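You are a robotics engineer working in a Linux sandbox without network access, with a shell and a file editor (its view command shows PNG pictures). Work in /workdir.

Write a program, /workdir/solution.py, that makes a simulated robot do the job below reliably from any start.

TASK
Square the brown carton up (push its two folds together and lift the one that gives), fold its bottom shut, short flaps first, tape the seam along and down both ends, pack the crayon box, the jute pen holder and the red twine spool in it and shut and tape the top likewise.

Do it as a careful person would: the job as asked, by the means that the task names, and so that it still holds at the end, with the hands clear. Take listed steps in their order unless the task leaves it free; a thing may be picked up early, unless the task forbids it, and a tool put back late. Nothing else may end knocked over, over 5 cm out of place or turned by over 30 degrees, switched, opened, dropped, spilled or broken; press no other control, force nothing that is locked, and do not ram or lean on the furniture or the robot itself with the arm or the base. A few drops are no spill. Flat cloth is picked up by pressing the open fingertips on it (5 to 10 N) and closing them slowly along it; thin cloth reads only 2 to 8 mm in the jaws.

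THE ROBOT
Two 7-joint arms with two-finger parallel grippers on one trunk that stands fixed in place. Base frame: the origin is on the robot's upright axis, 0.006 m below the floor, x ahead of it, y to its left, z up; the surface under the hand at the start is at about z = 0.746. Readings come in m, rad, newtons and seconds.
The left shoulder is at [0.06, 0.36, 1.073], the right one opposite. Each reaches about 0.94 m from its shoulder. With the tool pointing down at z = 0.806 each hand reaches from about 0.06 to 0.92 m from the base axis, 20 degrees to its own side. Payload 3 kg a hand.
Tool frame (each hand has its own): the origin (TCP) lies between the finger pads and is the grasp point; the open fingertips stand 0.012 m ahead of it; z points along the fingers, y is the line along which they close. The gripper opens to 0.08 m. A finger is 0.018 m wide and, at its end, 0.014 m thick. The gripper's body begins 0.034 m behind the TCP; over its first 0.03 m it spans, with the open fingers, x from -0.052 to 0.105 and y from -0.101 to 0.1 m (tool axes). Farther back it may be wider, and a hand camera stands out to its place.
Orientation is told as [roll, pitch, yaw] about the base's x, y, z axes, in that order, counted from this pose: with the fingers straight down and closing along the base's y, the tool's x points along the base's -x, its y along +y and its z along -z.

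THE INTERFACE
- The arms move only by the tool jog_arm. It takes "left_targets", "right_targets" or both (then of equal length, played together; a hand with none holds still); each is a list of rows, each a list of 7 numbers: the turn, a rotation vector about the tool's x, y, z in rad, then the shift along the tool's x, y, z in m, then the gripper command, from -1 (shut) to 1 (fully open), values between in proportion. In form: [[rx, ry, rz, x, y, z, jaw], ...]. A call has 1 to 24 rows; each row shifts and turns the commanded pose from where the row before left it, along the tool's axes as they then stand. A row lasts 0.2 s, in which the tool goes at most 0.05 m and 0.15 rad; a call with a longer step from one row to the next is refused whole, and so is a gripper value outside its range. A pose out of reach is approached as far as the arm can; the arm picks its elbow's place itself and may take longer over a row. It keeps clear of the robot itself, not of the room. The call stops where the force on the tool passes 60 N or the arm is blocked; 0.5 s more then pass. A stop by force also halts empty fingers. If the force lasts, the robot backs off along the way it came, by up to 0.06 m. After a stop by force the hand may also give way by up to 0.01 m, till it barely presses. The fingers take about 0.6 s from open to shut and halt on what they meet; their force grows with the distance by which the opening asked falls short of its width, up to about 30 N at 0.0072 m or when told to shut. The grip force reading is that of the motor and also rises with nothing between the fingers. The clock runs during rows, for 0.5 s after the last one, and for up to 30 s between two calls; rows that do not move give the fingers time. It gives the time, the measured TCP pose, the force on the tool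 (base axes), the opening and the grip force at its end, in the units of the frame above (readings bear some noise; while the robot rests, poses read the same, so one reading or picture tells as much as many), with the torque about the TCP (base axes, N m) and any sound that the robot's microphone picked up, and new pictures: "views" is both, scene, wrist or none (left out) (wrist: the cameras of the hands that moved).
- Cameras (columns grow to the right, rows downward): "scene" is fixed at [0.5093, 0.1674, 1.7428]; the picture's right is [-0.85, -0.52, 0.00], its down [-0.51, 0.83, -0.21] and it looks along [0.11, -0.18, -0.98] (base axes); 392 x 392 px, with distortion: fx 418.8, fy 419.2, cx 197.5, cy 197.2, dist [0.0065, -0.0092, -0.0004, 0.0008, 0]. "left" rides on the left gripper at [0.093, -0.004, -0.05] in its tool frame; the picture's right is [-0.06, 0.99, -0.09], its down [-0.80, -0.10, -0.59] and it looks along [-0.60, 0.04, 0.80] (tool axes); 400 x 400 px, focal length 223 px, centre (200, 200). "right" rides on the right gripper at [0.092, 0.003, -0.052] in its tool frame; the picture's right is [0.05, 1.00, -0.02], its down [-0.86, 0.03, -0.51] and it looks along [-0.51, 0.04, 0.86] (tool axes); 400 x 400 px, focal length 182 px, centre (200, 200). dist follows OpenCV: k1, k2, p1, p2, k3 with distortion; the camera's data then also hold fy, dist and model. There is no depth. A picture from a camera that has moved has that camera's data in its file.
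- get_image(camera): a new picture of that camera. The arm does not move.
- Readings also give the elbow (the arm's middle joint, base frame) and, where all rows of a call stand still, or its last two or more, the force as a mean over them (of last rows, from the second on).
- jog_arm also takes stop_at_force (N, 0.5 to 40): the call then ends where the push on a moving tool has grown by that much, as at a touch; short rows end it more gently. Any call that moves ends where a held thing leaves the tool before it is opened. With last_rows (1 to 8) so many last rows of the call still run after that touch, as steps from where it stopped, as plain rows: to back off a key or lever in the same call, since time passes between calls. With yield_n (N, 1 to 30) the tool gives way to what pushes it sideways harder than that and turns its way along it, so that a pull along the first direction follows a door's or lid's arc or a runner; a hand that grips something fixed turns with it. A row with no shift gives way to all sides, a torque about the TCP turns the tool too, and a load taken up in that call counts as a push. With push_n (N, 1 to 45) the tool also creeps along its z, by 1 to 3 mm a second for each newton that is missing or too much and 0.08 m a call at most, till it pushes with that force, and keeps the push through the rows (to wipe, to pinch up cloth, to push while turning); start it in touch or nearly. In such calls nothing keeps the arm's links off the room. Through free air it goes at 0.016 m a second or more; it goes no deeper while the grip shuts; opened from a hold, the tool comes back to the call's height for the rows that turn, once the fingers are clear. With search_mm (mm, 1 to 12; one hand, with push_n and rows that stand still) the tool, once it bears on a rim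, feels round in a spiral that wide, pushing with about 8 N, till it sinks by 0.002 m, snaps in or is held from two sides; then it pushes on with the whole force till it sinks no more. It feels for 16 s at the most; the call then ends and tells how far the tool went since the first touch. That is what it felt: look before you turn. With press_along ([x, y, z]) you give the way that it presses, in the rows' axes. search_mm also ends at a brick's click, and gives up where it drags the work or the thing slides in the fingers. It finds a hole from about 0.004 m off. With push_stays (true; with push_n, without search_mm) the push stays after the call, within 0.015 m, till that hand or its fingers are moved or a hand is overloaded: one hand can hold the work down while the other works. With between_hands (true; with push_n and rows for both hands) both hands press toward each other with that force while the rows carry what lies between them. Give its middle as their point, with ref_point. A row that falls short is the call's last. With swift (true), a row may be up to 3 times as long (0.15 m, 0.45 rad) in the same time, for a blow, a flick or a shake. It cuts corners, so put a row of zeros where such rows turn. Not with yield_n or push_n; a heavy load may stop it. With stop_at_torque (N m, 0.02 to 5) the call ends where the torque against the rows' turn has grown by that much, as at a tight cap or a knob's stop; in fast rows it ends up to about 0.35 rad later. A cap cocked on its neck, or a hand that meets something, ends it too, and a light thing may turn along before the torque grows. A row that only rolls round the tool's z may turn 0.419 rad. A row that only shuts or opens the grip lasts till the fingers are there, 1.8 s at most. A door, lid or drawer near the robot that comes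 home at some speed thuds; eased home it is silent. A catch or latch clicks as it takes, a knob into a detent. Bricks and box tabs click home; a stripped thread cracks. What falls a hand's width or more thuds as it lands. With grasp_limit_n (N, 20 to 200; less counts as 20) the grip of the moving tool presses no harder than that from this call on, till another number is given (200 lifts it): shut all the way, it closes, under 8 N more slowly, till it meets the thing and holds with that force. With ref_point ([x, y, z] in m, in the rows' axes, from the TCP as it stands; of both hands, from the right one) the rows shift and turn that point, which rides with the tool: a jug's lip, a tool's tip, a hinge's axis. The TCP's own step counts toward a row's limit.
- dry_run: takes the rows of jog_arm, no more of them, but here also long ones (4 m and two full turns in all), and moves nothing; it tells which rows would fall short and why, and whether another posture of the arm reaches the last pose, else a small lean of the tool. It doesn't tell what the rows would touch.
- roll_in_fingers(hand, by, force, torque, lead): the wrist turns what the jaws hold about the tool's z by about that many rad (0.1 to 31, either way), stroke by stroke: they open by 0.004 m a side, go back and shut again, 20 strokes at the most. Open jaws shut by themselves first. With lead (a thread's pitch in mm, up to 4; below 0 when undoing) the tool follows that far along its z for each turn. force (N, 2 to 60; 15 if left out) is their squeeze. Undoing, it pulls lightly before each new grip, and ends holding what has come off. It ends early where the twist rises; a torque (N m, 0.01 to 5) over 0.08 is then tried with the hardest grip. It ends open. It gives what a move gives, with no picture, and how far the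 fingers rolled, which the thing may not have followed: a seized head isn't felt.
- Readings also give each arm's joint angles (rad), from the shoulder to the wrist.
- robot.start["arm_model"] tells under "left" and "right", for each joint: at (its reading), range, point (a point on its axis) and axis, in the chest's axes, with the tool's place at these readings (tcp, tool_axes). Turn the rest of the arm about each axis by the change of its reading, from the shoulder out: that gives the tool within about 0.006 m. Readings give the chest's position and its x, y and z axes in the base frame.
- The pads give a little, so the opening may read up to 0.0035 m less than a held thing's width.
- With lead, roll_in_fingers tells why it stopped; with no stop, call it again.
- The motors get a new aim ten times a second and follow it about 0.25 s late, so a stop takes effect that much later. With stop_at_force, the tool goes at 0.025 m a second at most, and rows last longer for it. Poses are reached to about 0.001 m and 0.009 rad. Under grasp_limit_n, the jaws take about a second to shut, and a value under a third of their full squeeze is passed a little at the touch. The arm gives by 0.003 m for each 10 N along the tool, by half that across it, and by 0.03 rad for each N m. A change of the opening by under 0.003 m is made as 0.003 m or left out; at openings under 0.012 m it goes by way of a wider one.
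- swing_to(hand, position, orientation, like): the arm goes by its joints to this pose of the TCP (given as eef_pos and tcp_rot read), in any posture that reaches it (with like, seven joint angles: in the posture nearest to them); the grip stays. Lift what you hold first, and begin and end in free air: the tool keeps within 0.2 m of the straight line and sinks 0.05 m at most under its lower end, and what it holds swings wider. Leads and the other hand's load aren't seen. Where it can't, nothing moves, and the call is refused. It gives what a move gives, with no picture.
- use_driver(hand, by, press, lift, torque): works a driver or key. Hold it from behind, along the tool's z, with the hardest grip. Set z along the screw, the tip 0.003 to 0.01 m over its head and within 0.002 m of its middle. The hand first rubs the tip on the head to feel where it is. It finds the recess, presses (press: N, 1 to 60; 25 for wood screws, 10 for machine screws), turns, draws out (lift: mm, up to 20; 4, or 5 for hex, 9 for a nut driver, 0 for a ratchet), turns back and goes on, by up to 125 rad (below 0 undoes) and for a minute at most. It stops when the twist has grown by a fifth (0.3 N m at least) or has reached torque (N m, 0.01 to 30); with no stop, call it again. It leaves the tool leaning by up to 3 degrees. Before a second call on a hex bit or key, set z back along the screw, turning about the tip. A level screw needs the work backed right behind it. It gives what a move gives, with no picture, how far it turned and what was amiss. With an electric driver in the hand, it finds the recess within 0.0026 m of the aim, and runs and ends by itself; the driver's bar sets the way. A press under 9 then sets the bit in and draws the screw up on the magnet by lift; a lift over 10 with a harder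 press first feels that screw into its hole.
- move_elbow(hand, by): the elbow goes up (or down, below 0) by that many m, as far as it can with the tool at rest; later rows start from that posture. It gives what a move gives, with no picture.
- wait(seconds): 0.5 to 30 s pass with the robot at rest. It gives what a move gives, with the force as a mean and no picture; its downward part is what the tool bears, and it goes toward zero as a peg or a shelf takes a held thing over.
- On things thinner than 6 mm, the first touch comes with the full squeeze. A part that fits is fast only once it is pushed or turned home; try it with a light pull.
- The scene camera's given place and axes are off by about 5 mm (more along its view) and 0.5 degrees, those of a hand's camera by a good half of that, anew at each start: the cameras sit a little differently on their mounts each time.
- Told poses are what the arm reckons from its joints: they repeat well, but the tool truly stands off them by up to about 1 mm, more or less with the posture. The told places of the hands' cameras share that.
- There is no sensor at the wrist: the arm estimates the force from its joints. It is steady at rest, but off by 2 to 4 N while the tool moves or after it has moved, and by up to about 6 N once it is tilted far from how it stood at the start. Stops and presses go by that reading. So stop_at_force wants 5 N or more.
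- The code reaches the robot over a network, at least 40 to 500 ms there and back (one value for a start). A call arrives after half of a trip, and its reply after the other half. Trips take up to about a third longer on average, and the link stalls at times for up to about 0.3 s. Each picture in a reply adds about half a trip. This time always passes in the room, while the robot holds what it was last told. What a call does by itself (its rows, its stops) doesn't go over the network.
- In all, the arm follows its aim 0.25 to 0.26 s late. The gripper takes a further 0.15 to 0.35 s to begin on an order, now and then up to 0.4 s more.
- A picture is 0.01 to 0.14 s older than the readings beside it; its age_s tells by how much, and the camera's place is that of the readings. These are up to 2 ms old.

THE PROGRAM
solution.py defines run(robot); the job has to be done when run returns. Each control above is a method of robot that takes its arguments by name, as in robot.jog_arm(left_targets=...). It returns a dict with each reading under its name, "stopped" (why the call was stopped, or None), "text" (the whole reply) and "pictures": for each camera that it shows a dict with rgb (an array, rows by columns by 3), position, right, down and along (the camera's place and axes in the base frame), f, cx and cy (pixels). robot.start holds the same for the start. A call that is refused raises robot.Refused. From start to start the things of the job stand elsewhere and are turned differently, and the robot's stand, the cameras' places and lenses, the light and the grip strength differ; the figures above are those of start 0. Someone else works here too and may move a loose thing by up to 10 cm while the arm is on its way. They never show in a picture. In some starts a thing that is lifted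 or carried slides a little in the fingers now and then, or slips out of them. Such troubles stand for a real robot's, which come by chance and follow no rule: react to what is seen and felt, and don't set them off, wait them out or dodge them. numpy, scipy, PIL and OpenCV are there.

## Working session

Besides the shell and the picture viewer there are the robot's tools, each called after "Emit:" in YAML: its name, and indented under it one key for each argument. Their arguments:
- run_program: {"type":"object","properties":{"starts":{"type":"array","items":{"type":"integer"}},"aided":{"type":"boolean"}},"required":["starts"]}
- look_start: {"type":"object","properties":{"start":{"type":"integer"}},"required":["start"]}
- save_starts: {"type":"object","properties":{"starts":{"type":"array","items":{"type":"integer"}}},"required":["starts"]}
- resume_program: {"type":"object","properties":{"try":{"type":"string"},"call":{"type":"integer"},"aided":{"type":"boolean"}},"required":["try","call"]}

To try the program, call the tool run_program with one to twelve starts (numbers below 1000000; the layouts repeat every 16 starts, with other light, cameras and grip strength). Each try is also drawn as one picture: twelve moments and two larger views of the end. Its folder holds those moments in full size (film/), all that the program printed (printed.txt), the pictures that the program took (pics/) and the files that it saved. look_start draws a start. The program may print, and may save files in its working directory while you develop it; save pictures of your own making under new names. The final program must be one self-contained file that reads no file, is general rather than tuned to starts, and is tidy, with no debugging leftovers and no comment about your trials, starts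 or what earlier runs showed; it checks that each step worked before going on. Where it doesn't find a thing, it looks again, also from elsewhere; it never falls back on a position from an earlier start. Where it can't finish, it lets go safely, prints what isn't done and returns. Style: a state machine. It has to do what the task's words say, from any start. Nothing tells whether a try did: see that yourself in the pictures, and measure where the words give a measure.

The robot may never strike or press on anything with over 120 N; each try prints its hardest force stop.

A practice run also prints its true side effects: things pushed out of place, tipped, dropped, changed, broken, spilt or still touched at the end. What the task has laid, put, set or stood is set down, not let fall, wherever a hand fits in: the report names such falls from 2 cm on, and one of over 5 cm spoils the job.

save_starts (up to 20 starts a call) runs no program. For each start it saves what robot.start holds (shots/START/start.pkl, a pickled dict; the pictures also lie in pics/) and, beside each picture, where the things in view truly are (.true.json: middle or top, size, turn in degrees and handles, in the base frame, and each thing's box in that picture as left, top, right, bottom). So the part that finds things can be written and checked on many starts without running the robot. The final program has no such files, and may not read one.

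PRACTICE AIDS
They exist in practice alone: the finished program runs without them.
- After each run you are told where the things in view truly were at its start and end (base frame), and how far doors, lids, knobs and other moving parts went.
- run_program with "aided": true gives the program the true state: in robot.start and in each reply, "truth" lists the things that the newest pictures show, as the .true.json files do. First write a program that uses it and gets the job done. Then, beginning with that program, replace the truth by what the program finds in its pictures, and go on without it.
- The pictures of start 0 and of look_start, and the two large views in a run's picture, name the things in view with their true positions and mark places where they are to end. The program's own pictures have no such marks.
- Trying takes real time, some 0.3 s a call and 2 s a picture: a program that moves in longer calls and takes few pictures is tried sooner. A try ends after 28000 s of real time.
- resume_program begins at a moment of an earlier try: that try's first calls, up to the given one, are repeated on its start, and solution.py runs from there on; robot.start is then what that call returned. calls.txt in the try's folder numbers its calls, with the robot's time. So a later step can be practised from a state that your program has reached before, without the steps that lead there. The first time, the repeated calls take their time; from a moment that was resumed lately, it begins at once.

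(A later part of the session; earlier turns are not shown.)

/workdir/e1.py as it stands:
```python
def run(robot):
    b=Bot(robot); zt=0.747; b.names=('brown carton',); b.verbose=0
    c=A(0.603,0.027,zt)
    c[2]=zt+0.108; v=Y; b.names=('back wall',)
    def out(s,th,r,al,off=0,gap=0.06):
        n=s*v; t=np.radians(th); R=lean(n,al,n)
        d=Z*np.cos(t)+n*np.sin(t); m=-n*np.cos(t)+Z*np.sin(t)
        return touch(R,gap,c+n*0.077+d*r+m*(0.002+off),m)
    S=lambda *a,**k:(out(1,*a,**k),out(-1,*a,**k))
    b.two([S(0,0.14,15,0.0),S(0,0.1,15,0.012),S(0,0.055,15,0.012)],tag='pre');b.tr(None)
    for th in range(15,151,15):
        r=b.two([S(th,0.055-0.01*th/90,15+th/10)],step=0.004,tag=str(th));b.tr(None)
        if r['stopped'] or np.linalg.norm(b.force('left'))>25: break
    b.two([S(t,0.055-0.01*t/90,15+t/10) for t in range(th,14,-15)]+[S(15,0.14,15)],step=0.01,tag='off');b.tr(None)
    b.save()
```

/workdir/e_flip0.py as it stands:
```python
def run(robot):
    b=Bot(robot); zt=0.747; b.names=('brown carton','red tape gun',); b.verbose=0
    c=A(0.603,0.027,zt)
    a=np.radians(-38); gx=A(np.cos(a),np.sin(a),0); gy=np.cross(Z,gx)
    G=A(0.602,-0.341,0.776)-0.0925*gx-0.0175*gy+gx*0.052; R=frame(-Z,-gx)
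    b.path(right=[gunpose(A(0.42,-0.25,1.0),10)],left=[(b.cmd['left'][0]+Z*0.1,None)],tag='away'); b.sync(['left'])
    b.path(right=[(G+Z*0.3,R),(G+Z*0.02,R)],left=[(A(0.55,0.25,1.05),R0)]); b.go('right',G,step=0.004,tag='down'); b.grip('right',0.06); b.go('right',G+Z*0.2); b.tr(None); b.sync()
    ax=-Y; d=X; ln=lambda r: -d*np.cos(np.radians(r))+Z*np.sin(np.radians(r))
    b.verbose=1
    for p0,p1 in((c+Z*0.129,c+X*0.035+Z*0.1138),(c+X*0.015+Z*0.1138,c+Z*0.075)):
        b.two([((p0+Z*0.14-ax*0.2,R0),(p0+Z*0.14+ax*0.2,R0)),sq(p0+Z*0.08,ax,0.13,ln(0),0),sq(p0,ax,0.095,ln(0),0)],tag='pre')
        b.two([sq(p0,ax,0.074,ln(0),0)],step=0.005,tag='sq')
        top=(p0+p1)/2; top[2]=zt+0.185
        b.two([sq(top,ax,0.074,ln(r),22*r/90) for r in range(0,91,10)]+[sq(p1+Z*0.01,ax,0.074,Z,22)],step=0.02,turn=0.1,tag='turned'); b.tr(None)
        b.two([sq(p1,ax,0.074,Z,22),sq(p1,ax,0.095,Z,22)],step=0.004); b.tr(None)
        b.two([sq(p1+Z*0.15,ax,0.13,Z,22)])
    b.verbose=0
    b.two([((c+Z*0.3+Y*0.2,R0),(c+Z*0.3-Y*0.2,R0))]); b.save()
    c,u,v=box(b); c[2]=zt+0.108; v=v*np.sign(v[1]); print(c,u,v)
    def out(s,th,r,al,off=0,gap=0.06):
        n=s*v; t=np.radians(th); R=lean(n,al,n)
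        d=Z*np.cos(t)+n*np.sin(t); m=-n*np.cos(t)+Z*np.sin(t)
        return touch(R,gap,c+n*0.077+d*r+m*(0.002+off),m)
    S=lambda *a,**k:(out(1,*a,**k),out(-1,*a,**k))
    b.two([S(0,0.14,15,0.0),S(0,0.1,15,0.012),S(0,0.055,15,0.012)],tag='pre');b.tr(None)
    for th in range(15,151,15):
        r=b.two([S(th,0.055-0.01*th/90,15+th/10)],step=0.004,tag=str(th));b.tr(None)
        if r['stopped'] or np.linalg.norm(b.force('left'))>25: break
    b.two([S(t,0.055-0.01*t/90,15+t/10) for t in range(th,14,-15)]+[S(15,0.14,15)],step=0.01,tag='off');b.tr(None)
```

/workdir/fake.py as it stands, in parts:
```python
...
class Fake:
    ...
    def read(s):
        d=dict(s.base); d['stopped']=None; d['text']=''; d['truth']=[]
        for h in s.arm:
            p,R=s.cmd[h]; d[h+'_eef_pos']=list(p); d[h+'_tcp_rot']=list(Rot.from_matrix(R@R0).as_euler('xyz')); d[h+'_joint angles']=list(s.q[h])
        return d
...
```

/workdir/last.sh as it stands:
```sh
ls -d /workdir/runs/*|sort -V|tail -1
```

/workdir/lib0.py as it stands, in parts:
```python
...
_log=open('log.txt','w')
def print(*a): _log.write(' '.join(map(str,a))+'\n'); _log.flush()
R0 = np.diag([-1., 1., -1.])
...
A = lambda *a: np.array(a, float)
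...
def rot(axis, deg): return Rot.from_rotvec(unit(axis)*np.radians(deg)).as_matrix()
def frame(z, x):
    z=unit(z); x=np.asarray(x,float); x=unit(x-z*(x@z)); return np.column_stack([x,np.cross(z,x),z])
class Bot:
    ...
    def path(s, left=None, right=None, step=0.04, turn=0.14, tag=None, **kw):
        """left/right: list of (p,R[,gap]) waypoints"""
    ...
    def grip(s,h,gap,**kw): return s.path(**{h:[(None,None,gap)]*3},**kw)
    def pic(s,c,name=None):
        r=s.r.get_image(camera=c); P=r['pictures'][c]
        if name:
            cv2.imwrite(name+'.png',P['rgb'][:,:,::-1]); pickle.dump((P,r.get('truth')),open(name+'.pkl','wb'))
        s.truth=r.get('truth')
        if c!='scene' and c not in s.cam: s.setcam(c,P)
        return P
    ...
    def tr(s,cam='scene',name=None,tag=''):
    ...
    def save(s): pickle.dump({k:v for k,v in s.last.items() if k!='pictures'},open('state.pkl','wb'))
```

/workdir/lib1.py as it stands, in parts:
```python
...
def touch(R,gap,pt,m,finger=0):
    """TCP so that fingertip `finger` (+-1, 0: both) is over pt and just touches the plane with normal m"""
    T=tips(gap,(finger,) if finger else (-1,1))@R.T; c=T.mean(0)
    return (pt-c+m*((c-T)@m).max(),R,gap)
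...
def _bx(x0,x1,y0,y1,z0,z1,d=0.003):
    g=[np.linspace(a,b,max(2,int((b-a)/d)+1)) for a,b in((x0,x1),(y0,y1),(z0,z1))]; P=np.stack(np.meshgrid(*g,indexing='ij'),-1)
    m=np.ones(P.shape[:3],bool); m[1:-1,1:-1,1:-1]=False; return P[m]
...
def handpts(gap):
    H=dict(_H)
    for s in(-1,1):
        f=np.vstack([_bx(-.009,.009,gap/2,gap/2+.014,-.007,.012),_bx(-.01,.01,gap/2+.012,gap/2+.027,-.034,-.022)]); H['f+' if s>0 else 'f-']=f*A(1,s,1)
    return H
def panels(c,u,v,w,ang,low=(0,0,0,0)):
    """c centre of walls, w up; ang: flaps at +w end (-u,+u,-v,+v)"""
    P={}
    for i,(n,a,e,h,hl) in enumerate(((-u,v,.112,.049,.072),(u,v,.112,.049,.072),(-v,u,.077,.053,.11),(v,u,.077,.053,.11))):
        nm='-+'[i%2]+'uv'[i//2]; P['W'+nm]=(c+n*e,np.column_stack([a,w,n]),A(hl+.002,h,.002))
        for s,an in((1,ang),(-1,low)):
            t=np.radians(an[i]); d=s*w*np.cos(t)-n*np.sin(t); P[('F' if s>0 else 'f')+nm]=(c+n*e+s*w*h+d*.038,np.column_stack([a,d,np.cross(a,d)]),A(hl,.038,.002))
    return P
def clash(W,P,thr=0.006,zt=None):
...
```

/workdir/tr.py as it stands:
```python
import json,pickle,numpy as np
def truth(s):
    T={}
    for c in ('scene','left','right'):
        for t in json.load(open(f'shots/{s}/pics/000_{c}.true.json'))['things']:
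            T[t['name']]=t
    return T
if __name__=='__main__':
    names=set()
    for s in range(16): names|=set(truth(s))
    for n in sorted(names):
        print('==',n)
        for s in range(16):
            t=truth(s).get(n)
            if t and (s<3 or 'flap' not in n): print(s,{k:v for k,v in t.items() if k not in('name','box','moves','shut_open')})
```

Emit:
resume_program:
  try: "040_start1"
  call: 104
  aided: true

```text
start 1: the program ran to its end; ended at 286 s after 13 calls; force stops 0; side effects: none; picture: runs/041_start1/film.png
truly, at the start (base frame, m): brown carton middle [0.614, 0.016, 0.749], turned -86.0 degrees; crayon box middle [0.757, 0.284, 0.76], turned -97.0 degrees; brown carton inside top [0.567, 0.013, 0.825], turned -86.0 degrees; jute pen holder middle [0.503, 0.285, 0.783], turned 88.0 degrees; red twine spool middle [0.667, 0.366, 0.768], turned -141.0 degrees; brown carton back bottom flap middle [0.534, -0.14, 0.758], turned to 0.0 degrees (shut 90.0, open 0.0); brown carton front bottom flap middle [0.523, 0.01, 0.749], turned to 0.0 degrees (shut 90.0, open 0.0); brown carton left bottom flap middle [0.524, 0.045, 0.755], turned to 0.0 degrees (shut 90.0, open 0.0); brown carton right bottom flap middle [0.54, -0.174, 0.751], turned to -0.0 degrees (shut 90.0, open 0.0); brown carton back wall middle [0.625, -0.133, 0.758], turned to 178.0 degrees (shut 90.0, open 0.0); brown carton left wall middle [0.611, 0.051, 0.755], turned to 2.0 degrees (shut 90.0, open 0.0); brown carton right wall middle [0.627, -0.168, 0.751], turned to 2.0 degrees (shut 90.0, open 0.0); brown carton back top flap middle [0.716, -0.127, 0.758], turned to 0.0 degrees (shut 90.0, open 0.0); brown carton front top flap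 middle [0.705, 0.023, 0.749], turned to 0.0 degrees (shut 90.0, open 0.0); brown carton left top flap middle [0.699, 0.058, 0.755], turned to 0.0 degrees (shut 90.0, open 0.0); brown carton right top flap middle [0.714, -0.162, 0.751], turned to -0.0 degrees (shut 90.0, open 0.0)
truly, at the end (base frame, m): brown carton middle [0.602, -0.049, 0.802], turned -180.0 degrees; crayon box middle [0.757, 0.284, 0.76], turned -97.0 degrees; brown carton inside top [0.602, 0.027, 0.755], turned -180.0 degrees; jute pen holder middle [0.503, 0.285, 0.783], turned 88.0 degrees; red twine spool middle [0.667, 0.366, 0.768], turned -141.0 degrees; brown carton front top flap middle [0.603, -0.086, 0.865], turned to -75.0 degrees (shut 90.0, open 0.0); brown carton back top flap middle [0.601, 0.141, 0.866], turned to -73.3 degrees (shut 90.0, open 0.0); brown carton left top flap middle [0.714, 0.028, 0.889], turned to 0.0 degrees (shut 90.0, open 0.0); brown carton right top flap middle [0.49, 0.027, 0.889], turned to 0.4 degrees (shut 90.0, open 0.0); brown carton back wall middle [0.601, 0.104, 0.802], turned to 90.7 degrees (shut 90.0, open 0.0); brown carton left wall middle [0.714, 0.028, 0.802], turned to 89.3 degrees (shut 90.0, open 0.0); brown carton right wall middle [0.49, 0.027, 0.802], turned to 89.3 degrees (shut 90.0, open 0.0); brown carton front bottom flap middle [0.602, -0.011, 0.749], turned to 90.2 degrees (shut 90.0, open 0.0); brown carton back bottom flap middle [0.601, 0.066, 0.749], turned to 90.2 degrees (shut 90.0, open 0.0); brown carton left bottom flap middle [0.675, 0.027, 0.753], turned to 89.9 degrees (shut 90.0, open 0.0); brown carton right bottom flap middle [0.528, 0.028, 0.753], turned to 89.9 degrees (shut 90.0, open 0.0)
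truly, parts that move: brown carton back bottom flap turns from 90 (shut) to 0 (open) degrees: 0 at the start, 0 to 90.3 on the way, 90.2 at the end; brown carton front bottom flap turns from 90 (shut) to 0 (open) degrees: 0 at the start, 0 to 90.3 on the way, 90.2 at the end; brown carton left bottom flap turns from 90 (shut) to 0 (open) degrees: 0 at the start, 0 to 90 on the way, 89.9 at the end; brown carton right bottom flap turns from 90 (shut) to 0 (open) degrees: -0 at the start, -0 to 89.9 on the way, 89.9 at the end; brown carton back wall turns from 90 (shut) to 0 (open) degrees: 178 at the start, 90.7 to 178 on the way, 90.7 at the end; brown carton left wall turns from 90 (shut) to 0 (open) degrees: 2 at the start, 2 to 89.3 on the way, 89.3 at the end; brown carton right wall turns from 90 (shut) to 0 (open) degrees: 2 at the start, 2 to 89.3 on the way, 89.3 at the end; brown carton back top flap turns from 90 (shut) to 0 (open) degrees: 0 at the start, -139.7 to 0.4 on the way, -73.3 at the end
```

```bash
cd /workdir && D=$(./last.sh); cat $D/log.txt | sed -E 's/[BFLR]B=90 //g; s/[LR]W=89 //g'| cut -c1-200
```

```text
[pre] t=264  | l 603,85,923 e=0,1,1 r=0 F=0,0,0 g=60 | r 603,-31,921 e=0,0,-1 r=0 F=-1,-2,0 g=60 
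 T  k wall:602,104,802 yaw None tilt None
[15] t=266  | l 602,110,922 e=-1,-1,1 r=0 F=1,-5,0 g=60 | r 602,-54,920 e=-1,3,-1 r=0 F=0,6,-1 g=60 
 T  BT=-15 k wall:601,104,802 yaw None tilt None
[30] t=267  | l 602,122,919 e=-1,-2,2 r=0 F=1,-7,3 g=60 | r 601,-68,918 e=-2,2,1 r=0 F=0,8,2 g=60 
 T  BT=-26 k wall:601,104,802 yaw None tilt None
[45] t=269  | l 602,135,912 e=-1,-1,3 r=0 F=-1,-5,5 g=60 | r 602,-81,910 e=-1,1,2 r=0 F=0,7,5 g=60 
 T  BT=-42 k wall:601,104,802 yaw None tilt None
[60] t=270  | l 602,144,902 e=-1,-1,3 r=0 F=1,-3,5 g=60 | r 602,-90,900 e=-1,1,2 r=0 F=0,4,3 g=60 
 T  BT=-56 k wall:601,104,802 yaw None tilt None
[75] t=272  | l 603,152,889 e=0,0,3 r=0 F=-1,-2,7 g=60 | r 603,-97,887 e=0,0,2 r=0 F=1,2,5 g=60 
 T  BT=-71 k wall:601,104,802 yaw None tilt None
[90] t=274  | l 603,156,875 e=0,2,3 r=0 F=0,2,6 g=60 | r 603,-100,874 e=0,0,2 r=0 F=1,0,4 g=60 
 T  BT=-86 k wall:601,104,802 yaw None tilt None
[105] t=275  | l 603,154,861 e=0,2,3 r=0 F=1,2,6 g=60 | r 603,-99,860 e=0,-1,1 r=0 F=0,0,5 g=60 
 T  BT=-101 k wall:601,104,802 yaw None tilt None
[120] t=277  | l 604,150,849 e=1,3,2 r=1 F=2,4,4 g=60 | r 603,-96,848 e=0,-3,2 r=0 F=0,-4,6 g=60 
 T  BT=-115 k wall:601,104,802 yaw None tilt None
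[135] t=278  | l 604,146,843 e=1,5,2 r=0 F=-1,8,4 g=60 | r 603,-91,842 e=0,-4,1 r=0 F=-1,-8,3 g=60 
 T  BT=-127 k wall:601,104,802 yaw None tilt None
[150] t=279  | l 604,140,837 e=1,5,2 r=0 F=-1,9,3 g=60 | r 603,-85,835 e=0,-4,0 r=1 F=0,-9,1 g=60 
 T  BT=-140 k wall:601,104,802 yaw None tilt None
[off] t=286  | l 603,133,1005 e=0,0,0 r=0 F=2,1,-1 g=60 | r 603,-78,1004 e=0,1,-1 r=0 F=1,-1,0 g=60 
 T  BT=-73 k wall:601,104,802 yaw None tilt None
```

```bash
cd /workdir && cp e1.py e_spread.py
cat > t.py <<'E'
import pickle,numpy as np
from tr import truth
from scipy.optimize import differential_evolution as de
exec(open('lib0.py').read().replace("def print","def _p")); exec(open('lib1.py').read())
for n in('crayon box','jute pen holder','red twine spool','red tape gun'):
    S=np.array([truth(s)[n]['size']+[truth(s)[n].get('tilt',0)] for s in range(32) if n in truth(s)]); print(n,S.min(0),S.max(0))
S=np.array([truth(s)['brown carton']['size'] for s in range(32) if 'brown carton' in truth(s)]); print(S.min(0),S.max(0))
P=panels(A(0,0,0.055),X,Y,Z,(0,0,-74,-74),(90,90,90,90))
def dist(q,P):
    o={}
    for m,(c,Rp,h) in P.items():
        e=np.abs((q-c)@Rp)-h; o[m]=(np.linalg.norm(np.maximum(e,0),axis=1)+np.minimum(e.max(1),0)).min()
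    return o
H=np.vstack(list(handpts(0.058).values()))[::5]
B=_bx(-.024,.024,-.05,.05,-.0125,.0125,.008)
def pose(x):
    al,be,ga,u,v,off,fall=x
    Rb=rot(Z,ga)@rot(Y,-al); c=A(u,v,0.0203+fall); R=Rb@rot(X,be)@frame(-Z,Y)
    return c,Rb,c+Rb@A(0,off,0.0125-0.002),R
def f(x,fall,umin):
    c,Rb,p,R=pose([*x,fall]); d=min(dist(p+H@R.T,P).values()); db=min(v for k,v in dist(c+B@Rb.T,P).items() if k[0]!='f')
    return -min(d,db)
for fall in(0.012,0.016):
  for u in(0.05,0.058):
    r=de(f,[(15,45),(10,45),(-20,20),(u,u+.001),(-.025,.025),(-.03,.03)],args=(fall,u),maxiter=25,popsize=8,seed=1,polish=False)
    c,Rb,p,R=pose([*r.x,fall]); print(fall,u,r.x,-r.fun,p,clash((p,R,0.058),P,0.008))
E
python3 t.py
```

```text
crayon box [0.093 0.046 0.022 0.   ] [0.108 0.054 0.026 0.   ]
jute pen holder [0.052 0.051 0.065 0.   ] [0.06  0.059 0.076 0.   ]
red twine spool [0.048 0.048 0.042 0.   ] [0.051 0.051 0.044 0.   ]
red tape gun [0.307 0.125 0.058 0.   ] [0.307 0.125 0.058 0.   ]
[0.22  0.106 0.004] [0.22  0.106 0.004]
0.012 0.05 [ 25.9356  27.6418 -19.3773   0.0506   0.0163  -0.0139] -0.000426753513233109 [0.0416 0.0047 0.0417] palm/W+u:2 palm/F+u:-2 block/W-v:1 cam/W+v:2 cam/F+v:-2 wrist/F-u:7 wrist/W-v:6 wrist/F-v:6 f-/f+v:6
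0.012 0.058 [ 31.8232  15.2457 -16.6946   0.0585  -0.0134  -0.0234] -0.0014326251635340247 [ 0.0465 -0.0342  0.0412] palm/f-u:3 palm/F+u:-2 palm/W-v:-1 palm/F-v:-0 palm/f-v:7 block/W-v:-2 block/F-v:-0 wrist/F-u:6 wrist/W-v:2 wrist/F-v:0 f-/f-v:3
0.016 0.05 [ 27.9844  27.8434 -18.6981   0.0504   0.0137  -0.0115] 0.0012957555135805366 [0.0421 0.0044 0.0456] palm/F+u:0 block/W-v:1 cam/W+v:4 cam/F+v:1 wrist/F-u:3 wrist/W-v:7 wrist/F-v:7
0.016 0.058 [ 32.6286  26.8242 -15.7812   0.0583  -0.0073   0.0118] -0.0014034723938867715 [0.0561 0.0056 0.0451] palm/f-u:1 palm/W+u:7 palm/F+u:-2 palm/f-v:5 palm/f+v:5 block/W-v:2 cam/W+v:-2 cam/F+v:-2 wrist/F-u:3 wrist/W-v:6 wrist/F-v:7 f-/f+u:6 f-/f+v:6
```

```bash
cd /workdir && sed -i '5,7d' t.py && sed -i 's/(0,0,-74,-74)/(-74,-74,-74,-74)/; s/(-20,20)/(-50,50)/; s/for u in(0.05,0.058)/for u in(0.06,0.07)/' t.py && python3 t.py; sed -i 's/(-74,-74,-74,-74)/(0,0,-74,-74)/; s/for u in(0.06,0.07)/for u in(0.0,0.02,0.03,0.04)/; s/(15,45)/(0,45)/; s/(0.012,0.016)/(0.014,)/' t.py; python3 t.py
```

```text
0.012 0.06 [ 27.3032  34.0022 -26.6737   0.0607   0.0144  -0.0101] 0.0027210237361498402 [0.0518 0.0075 0.0416] palm/f-u:2 palm/W+u:1 palm/F+u:2 palm/f+v:6 block/W-v:3 cam/W+v:6 cam/F+v:3 wrist/W-v:3 wrist/F-v:4 f-/f+u:7 f-/f+v:5
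0.012 0.07 [34.6303 23.1178  9.3019  0.0706 -0.0092  0.0269] -0.0011166251885972433 [0.0604 0.0164 0.0409] palm/f-u:1 palm/W+u:-2 palm/F+u:-2 palm/f-v:-1 block/W-v:4 cam/W+v:-2 cam/F+v:-0 wrist/W-v:-2 wrist/F-v:-2 f-/f+u:-1 f-/f+v:1 f+/W+u:6
0.016 0.06 [ 29.5801  33.2379 -24.4902   0.0603   0.0114  -0.0063] 0.004259817484003301 [0.0529 0.0078 0.0454] palm/f-u:3 palm/W+u:5 palm/F+u:5 palm/f+v:7 block/W-v:3 cam/W+v:7 cam/F+v:3 wrist/W-v:5 wrist/F-v:5 f-/f+v:7
0.016 0.07 [34.4636 24.3775  7.4715  0.0702  0.0029  0.0145] 0.000508674451063118 [0.0625 0.0165 0.045 ] palm/f-u:4 palm/W+u:-0 palm/F+u:-1 palm/f-v:3 block/W-v:4 cam/W+v:-1 cam/F+v:0 wrist/W-v:-1 wrist/F-v:-0 f-/f+u:1 f-/f+v:5 f+/W+u:4
0.014 0.0 [ 0.0432 29.2267 -0.0178  0.      0.0107  0.0296] 0.008975642141525396 [0.0001 0.0403 0.0448] 
0.014 0.02 [ 13.7883  23.8943 -29.1276   0.0207  -0.0056   0.0185] 0.005277012758842502 [0.0276 0.0118 0.0445] palm/W-u:4 palm/F-u:4 palm/W+u:4 palm/F+u:3 palm/W+v:7 cam/F+v:4
0.014 0.03 [ 17.375   27.0124 -31.1347   0.0303   0.0026   0.0098] 0.005970273516511764 [0.0326 0.0126 0.0443] palm/W-u:5 palm/W+u:8 palm/F+u:4 palm/W+v:4 cam/F+v:5
0.014 0.04 [ 20.1999  28.6671 -31.5753   0.0407   0.0115  -0.0037] 0.006822587285887223 [0.0357 0.0103 0.0442] palm/W-u:5 palm/F+u:5 palm/W-v:7 palm/F-v:8 palm/W+v:7 cam/F+v:5 wrist/F-u:7
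```

```bash
cd /workdir && python3 - <<'E'
from tr import truth
for s in range(16):
    T=truth(s); print(s,[T[n]['size'] for n in('crayon box','jute pen holder','red twine spool')], round(T['crayon box']['size'][2]+T['jute pen holder']['size'][2],3))
E
```

```text
0 [[0.096, 0.048, 0.025], [0.058, 0.056, 0.069], [0.051, 0.051, 0.044]] 0.094
1 [[0.093, 0.046, 0.026], [0.056, 0.054, 0.072], [0.049, 0.049, 0.043]] 0.098
2 [[0.097, 0.048, 0.024], [0.055, 0.054, 0.067], [0.051, 0.051, 0.044]] 0.091
3 [[0.101, 0.051, 0.023], [0.06, 0.059, 0.065], [0.048, 0.048, 0.042]] 0.088
4 [[0.104, 0.052, 0.026], [0.052, 0.051, 0.068], [0.051, 0.051, 0.044]] 0.094
5 [[0.105, 0.052, 0.023], [0.057, 0.056, 0.069], [0.049, 0.049, 0.042]] 0.092
6 [[0.106, 0.053, 0.022], [0.055, 0.054, 0.068], [0.049, 0.049, 0.042]] 0.09
7 [[0.094, 0.047, 0.025], [0.059, 0.058, 0.065], [0.05, 0.05, 0.043]] 0.09
8 [[0.101, 0.05, 0.023], [0.053, 0.052, 0.067], [0.051, 0.051, 0.044]] 0.09
9 [[0.097, 0.048, 0.026], [0.057, 0.056, 0.072], [0.051, 0.051, 0.044]] 0.098
10 [[0.101, 0.05, 0.026], [0.06, 0.058, 0.076], [0.05, 0.05, 0.043]] 0.102
11 [[0.108, 0.054, 0.022], [0.052, 0.051, 0.065], [0.05, 0.05, 0.043]] 0.087
12 [[0.108, 0.054, 0.024], [0.055, 0.053, 0.071], [0.051, 0.051, 0.044]] 0.095
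13 [[0.102, 0.051, 0.025], [0.054, 0.053, 0.065], [0.048, 0.048, 0.042]] 0.09
14 [[0.099, 0.05, 0.024], [0.055, 0.054, 0.074], [0.049, 0.049, 0.043]] 0.098
15 [[0.1, 0.05, 0.022], [0.055, 0.053, 0.071], [0.049, 0.049, 0.043]] 0.093
```

```bash
cd /workdir
cat > e1.py <<'E'
def run(robot):
    b=Bot(robot); zt=0.747; b.names=('back wall','crayon box','jute pen holder','red twine spool'); b.verbose=0
    c=A(0.602,0.027,zt); up=lambda p,h:A(p[0],p[1],zt+h)
    b.two([((A(0.6,0.3,1.03),None),(A(0.5,-0.25,1.08),R0))])
    def tl(x,be): return rot(np.cross(x,Z),be)@frame(-Z,x)
    a=np.radians(83); ex=A(np.cos(a),np.sin(a),0)
    for nm,g,Rg,p,Rp,w in (('box',A(0.757,0.284,zt+0.023)+ex*0.028,tl(ex,29),c+A(0,0.036,0.038),tl(Y,29),0.046),
        ('spool',A(0.667,0.366,zt+0.035),tl(Y,15),c+A(0,0.038,0.035+0.032),tl(Y,15),0.049),
        ('holder',A(0.503,0.285,zt+0.06),tl(Y,0),c+A(0,-0.022,0.06+0.032),tl(Y,0),0.056)):
        b.path(left=[(up(g,0.26),Rg,0.075),(up(g,0.1),Rg),(g,Rg)],tag='at '+nm)
        b.grip('left',0,grasp_limit_n=20,tag='grip'); print(b.last['left_grasp_force'])
        b.path(left=[(up(g,0.22),Rg),(up(p,0.22),Rp)],tag='over'); b.tr(None)
        b.path(left=[(p,Rp)],step=0.01,stop_at_force=8,tag='in'); b.tr(None)
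        b.grip('left',w+0.012); b.path(left=[(up(p,0.22),Rp)],step=0.02,tag='out'); b.tr(None)
    b.path(left=[(up(c,0.26),None)]); b.pic('left','l0'); b.save()
    c[2]=zt+0.104; u=-X; v=-Y
    def short(s,th,r,al,off=0,gap=0.06):
        n=s*u; t=np.radians(th)
        R=rot(np.cross(Z,n),al)@frame(-Z,s*v)
        d=Z*np.cos(t)-n*np.sin(t); m=n*np.cos(t)+Z*np.sin(t)
        return touch(R,gap,c+n*0.112+d*r+m*(0.002+off),m,-1)
    S=lambda *a,**k:(short(-1,*a,**k),short(1,*a,**k))
    b.verbose=1
    b.two([S(0,0.15,25,0.03),S(0,0.055,25,0.015)],tag='pre');b.tr(None)
    b.verbose=0
    b.two([S(0,0.055,25),S(15,0.054,25),S(30,0.052,25),S(45,0.05,25),S(60,0.046,25),S(75,0.042,22),S(90,0.036,20)],step=0.006,tag='90');b.tr(None)
    b.two([S(105,0.032,20),S(120,0.03,20),S(135,0.03,20)],step=0.006,tag='135');b.tr(None)
    for th in (150,165,175):
        b.two([S(th,0.03,12)],step=0.003,tag=str(th));b.tr(None)
    b.two([S(135,0.03,20),S(105,0.03,18),S(90,0.036,20),S(90,0.03,25,0.12)],step=0.006,tag='up');b.tr(None)
E
cat lib0.py lib1.py e1.py > solution.py; tail -1 runs/041_start1/calls.txt
```

```text
117 286.1 s jog_arm
```

Emit:
resume_program:
  try: "041_start1"
  call: 117
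  aided: true

```text
start 1: the program ran to its end; ended at 371 s after 29 calls; force stops 0; side effects: none; picture: runs/042_start1/film.png
truly, at the start (base frame, m): brown carton middle [0.614, 0.016, 0.749], turned -86.0 degrees; crayon box middle [0.757, 0.284, 0.76], turned -97.0 degrees; brown carton inside top [0.567, 0.013, 0.825], turned -86.0 degrees; jute pen holder middle [0.503, 0.285, 0.783], turned 88.0 degrees; red twine spool middle [0.667, 0.366, 0.768], turned -141.0 degrees; brown carton back bottom flap middle [0.534, -0.14, 0.758], turned to 0.0 degrees (shut 90.0, open 0.0); brown carton front bottom flap middle [0.523, 0.01, 0.749], turned to 0.0 degrees (shut 90.0, open 0.0); brown carton left bottom flap middle [0.524, 0.045, 0.755], turned to 0.0 degrees (shut 90.0, open 0.0); brown carton right bottom flap middle [0.54, -0.174, 0.751], turned to -0.0 degrees (shut 90.0, open 0.0); brown carton back wall middle [0.625, -0.133, 0.758], turned to 178.0 degrees (shut 90.0, open 0.0); brown carton left wall middle [0.611, 0.051, 0.755], turned to 2.0 degrees (shut 90.0, open 0.0); brown carton right wall middle [0.627, -0.168, 0.751], turned to 2.0 degrees (shut 90.0, open 0.0); brown carton back top flap middle [0.716, -0.127, 0.758], turned to 0.0 degrees (shut 90.0, open 0.0); brown carton front top flap middle [0.705, 0.023, 0.749], turned to 0.0 degrees (shut 90.0, open 0.0); brown carton left top flap middle [0.699, 0.058, 0.755], turned to 0.0 degrees (shut 90.0, open 0.0); brown carton right top flap middle [0.714, -0.162, 0.751], turned to -0.0 degrees (shut 90.0, open 0.0)
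truly, at the end (base frame, m): brown carton middle [0.621, -0.048, 0.802], turned 180.0 degrees; crayon box middle [0.62, 0.037, 0.764], turned -91.0 degrees; jute pen holder middle [0.621, 0.006, 0.813], turned 88.0 degrees; red twine spool middle [0.622, 0.067, 0.798], turned -141.0 degrees; brown carton left top flap middle [0.733, 0.029, 0.889], turned to -1.4 degrees (shut 90.0, open 0.0); brown carton right top flap middle [0.509, 0.028, 0.889], turned to 0.4 degrees (shut 90.0, open 0.0); brown carton front top flap middle [0.621, -0.085, 0.865], turned to -74.8 degrees (shut 90.0, open 0.0); brown carton back top flap middle [0.619, 0.142, 0.866], turned to -73.1 degrees (shut 90.0, open 0.0); brown carton left wall middle [0.732, 0.029, 0.802], turned to 89.3 degrees (shut 90.0, open 0.0); brown carton back wall middle [0.619, 0.105, 0.802], turned to 90.7 degrees (shut 90.0, open 0.0); brown carton right wall middle [0.508, 0.029, 0.802], turned to 89.3 degrees (shut 90.0, open 0.0); brown carton left bottom flap middle [0.694, 0.028, 0.753], turned to 89.9 degrees (shut 90.0, open 0.0); brown carton front bottom flap middle [0.621, -0.01, 0.749], turned to 90.2 degrees (shut 90.0, open 0.0); brown carton back bottom flap middle [0.619, 0.067, 0.749], turned to 90.2 degrees (shut 90.0, open 0.0); brown carton right bottom flap middle [0.547, 0.029, 0.753], turned to 89.9 degrees (shut 90.0, open 0.0); carton leaflet middle [0.928, -0.021, 0.88], turned -90.0 degrees
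truly, parts that move: brown carton back bottom flap turns from 90 (shut) to 0 (open) degrees: 0 at the start, 0 to 90.3 on the way, 90.2 at the end; brown carton front bottom flap turns from 90 (shut) to 0 (open) degrees: 0 at the start, 0 to 90.3 on the way, 90.2 at the end; brown carton left bottom flap turns from 90 (shut) to 0 (open) degrees: 0 at the start, 0 to 90 on the way, 89.9 at the end; brown carton right bottom flap turns from 90 (shut) to 0 (open) degrees: -0 at the start, -0 to 90 on the way, 89.9 at the end; brown carton back wall turns from 90 (shut) to 0 (open) degrees: 178 at the start, 90.7 to 178 on the way, 90.7 at the end; brown carton left wall turns from 90 (shut) to 0 (open) degrees: 2 at the start, 2 to 89.3 on the way, 89.3 at the end; brown carton right wall turns from 90 (shut) to 0 (open) degrees: 2 at the start, 2 to 89.3 on the way, 89.3 at the end; brown carton back top flap turns from 90 (shut) to 0 (open) degrees: 0 at the start, -139.7 to 0.4 on the way, -73.1 at the end
```

```bash
cd /workdir && D=$(./last.sh); cat $D/log.txt | sed -E 's/[BFLR]B=90 //g; s/[LR]W=89 //g; s/yaw None tilt None//'| cut -c1-260
```

```text
[at box] t=292  | l 762,312,772 e=2,0,2 r=0 F=0,-2,1 g=74 
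[grip] t=295  | l 761,312,770 e=1,1,0 r=0 F=1,-2,1 g=46 
17.9
[over] t=298  | l 601,63,967 e=-1,0,0 r=0 F=0,1,1 g=46 
 T  BT=-73 FT=-75 k wall:601,104,802  on box:601,35,956 yaw -91.0 tilt 0 holder:503,285,783 yaw 88.0 tilt 0  spool:667,366,768 yaw -141.0 tilt 0
[in] t=306  | l 602,65,784 e=0,2,-1 r=0 F=2,0,0 g=46 
 T  BT=-73 FT=-75 k wall:601,104,802  on box:602,36,773 yaw -91.0 tilt 0 holder:503,285,783 yaw 88.0 tilt 0  spool:667,366,768 yaw -141.0 tilt 0
[out] t=311  | l 602,65,966 e=0,2,-1 r=0 F=0,0,0 g=58 
 T  BT=-73 FT=-75 k wall:601,104,802  on box:602,36,764 yaw -91.0 tilt 0 holder:503,285,783 yaw 88.0 tilt 0  spool:667,366,768 yaw -141.0 tilt 0
[at spool] t=314  | l 668,367,783 e=1,1,1 r=0 F=1,0,2 g=75 
[grip] t=317  | l 668,367,782 e=0,1,0 r=0 F=1,-1,1 g=49 
20.3
[over] t=320  | l 602,66,966 e=0,1,-1 r=0 F=2,0,0 g=49 
 T  BT=-73 FT=-75 k wall:601,104,802  on box:602,36,764 yaw -91.0 tilt 0 holder:503,285,783 yaw 88.0 tilt 0  spool:602,66,952 yaw -141.0 tilt 0
[in] t=327  | l 603,66,814 e=1,1,0 r=0 F=0,1,0 g=49 
 T  BT=-73 FT=-75 k wall:601,104,802  on box:602,36,764 yaw -91.0 tilt 0 holder:503,285,783 yaw 88.0 tilt 0  spool:603,66,800 yaw -141.0 tilt 0
[out] t=331  | l 601,65,967 e=-1,0,0 r=0 F=1,0,-1 g=61 
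 T  BT=-73 FT=-75 k wall:601,104,802  on box:602,36,764 yaw -91.0 tilt 0 holder:503,285,783 yaw 88.0 tilt 0  spool:603,66,798 yaw -141.0 tilt 0
[at holder] t=334  | l 504,286,807 e=1,1,0 r=0 F=0,0,2 g=75 
[grip] t=336  | l 504,286,807 e=1,1,0 r=0 F=0,0,1 g=55 
20.1
[over] t=339  | l 602,5,966 e=0,0,-1 r=0 F=0,0,-1 g=55 
 T  BT=-73 FT=-75 k wall:601,104,802  on box:602,36,764 yaw -91.0 tilt 0 holder:602,5,943 yaw 88.0 tilt 0  spool:603,66,798 yaw -141.0 tilt 0
[in] t=345  | l 603,5,839 e=1,0,0 r=0 F=0,0,1 g=55 
 T  BT=-73 FT=-75 k wall:601,104,802  on box:602,36,764 yaw -91.0 tilt 0 holder:602,4,816 yaw 88.0 tilt 0  spool:603,66,798 yaw -141.0 tilt 0
[out] t=349  | l 602,6,967 e=0,1,0 r=0 F=1,0,0 g=68 
 T  BT=-73 FT=-75 k wall:601,104,802  on box:602,36,764 yaw -91.0 tilt 0 holder:602,5,813 yaw 88.0 tilt 0  spool:603,66,798 yaw -141.0 tilt 0
[pre] t=353  | l 720,27,1000 e=-56,0,98 r=10 F=1,0,1 g=62 T=[0.08, 0.13, 0.1] q=[ 0.28  1.14  0.56  0.48 -0.37  1.82 -1.03] | r 442,-65,1025 e=14,-92,124 r=31 F=1,-1,1 g=60 T=[0.17, 0.21, 0.07] q=[-0.65 -0.84  1.31  2.44  0.76  0.89 -0.88] 
 T  BT=-73 FT=-75 k wall:601,104,802  on box:602,36,764 yaw -91.0 tilt 0 holder:602,5,813 yaw 88.0 tilt 0  spool:603,66,798 yaw -141.0 tilt 0
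[90] t=358  | l 670,28,944 e=-47,1,90 r=10 F=1,0,-1 g=62 | r 489,-88,970 e=2,-114,116 r=31 F=1,-2,2 g=60 
 T  BT=-73 FT=-75 LT=-1 k wall:601,104,802  on box:602,36,764 yaw -91.0 tilt 0 holder:602,5,813 yaw 88.0 tilt 0  spool:603,66,798 yaw -141.0 tilt 0
[135] t=360  | l 683,27,928 e=-43,0,94 r=10 F=-1,0,6 g=61 | r 479,-80,952 e=1,-107,117 r=31 F=0,-2,1 g=60 
 T  BT=-73 FT=-75 LT=-8 k wall:603,104,805  on box:602,36,767 yaw -91.0 tilt 2 holder:605,5,816 yaw 88.0 tilt 2  spool:605,66,801 yaw -141.0 tilt 2
[150] t=361  | l 686,27,926 e=-44,0,93 r=10 F=-2,0,2 g=62 | r 476,-78,952 e=2,-105,118 r=31 F=2,1,0 g=60 
 T  BT=-73 FT=-75 LT=-3 k wall:616,105,802  on box:617,37,764 yaw -91.0 tilt 0 holder:618,6,813 yaw 88.0 tilt 0  spool:618,66,798 yaw -141.0 tilt 0
[165] t=362  | l 693,28,923 e=-43,1,94 r=10 F=-2,0,4 g=61 | r 470,-74,948 e=2,-102,119 r=31 F=2,0,0 g=60 
 T  BT=-73 FT=-75 LT=-6 k wall:618,105,805  on box:618,37,767 yaw -91.0 tilt 2 holder:620,6,816 yaw 88.0 tilt 2  spool:620,66,801 yaw -141.0 tilt 2
[175] t=364  | l 698,27,921 e=-43,0,95 r=10 F=-2,0,2 g=61 | r 465,-71,945 e=2,-98,119 r=31 F=1,-1,-1 g=60 
 T  BT=-73 FT=-75 LT=-6 k wall:621,105,806  on box:621,37,768 yaw -91.0 tilt 2 holder:623,6,817 yaw 88.0 tilt 2  spool:623,66,802 yaw -141.0 tilt 2
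[up] t=371  | l 656,27,1061 e=-67,0,89 r=10 F=0,0,1 g=62 | r 494,-101,1086 e=12,-128,115 r=31 F=-1,1,0 g=60 
 T  BT=-73 FT=-75 LT=-1 k wall:619,105,802  on box:620,37,764 yaw -91.0 tilt 0 holder:621,6,813 yaw 88.0 tilt 0  spool:622,67,798 yaw -141.0 tilt 0
```

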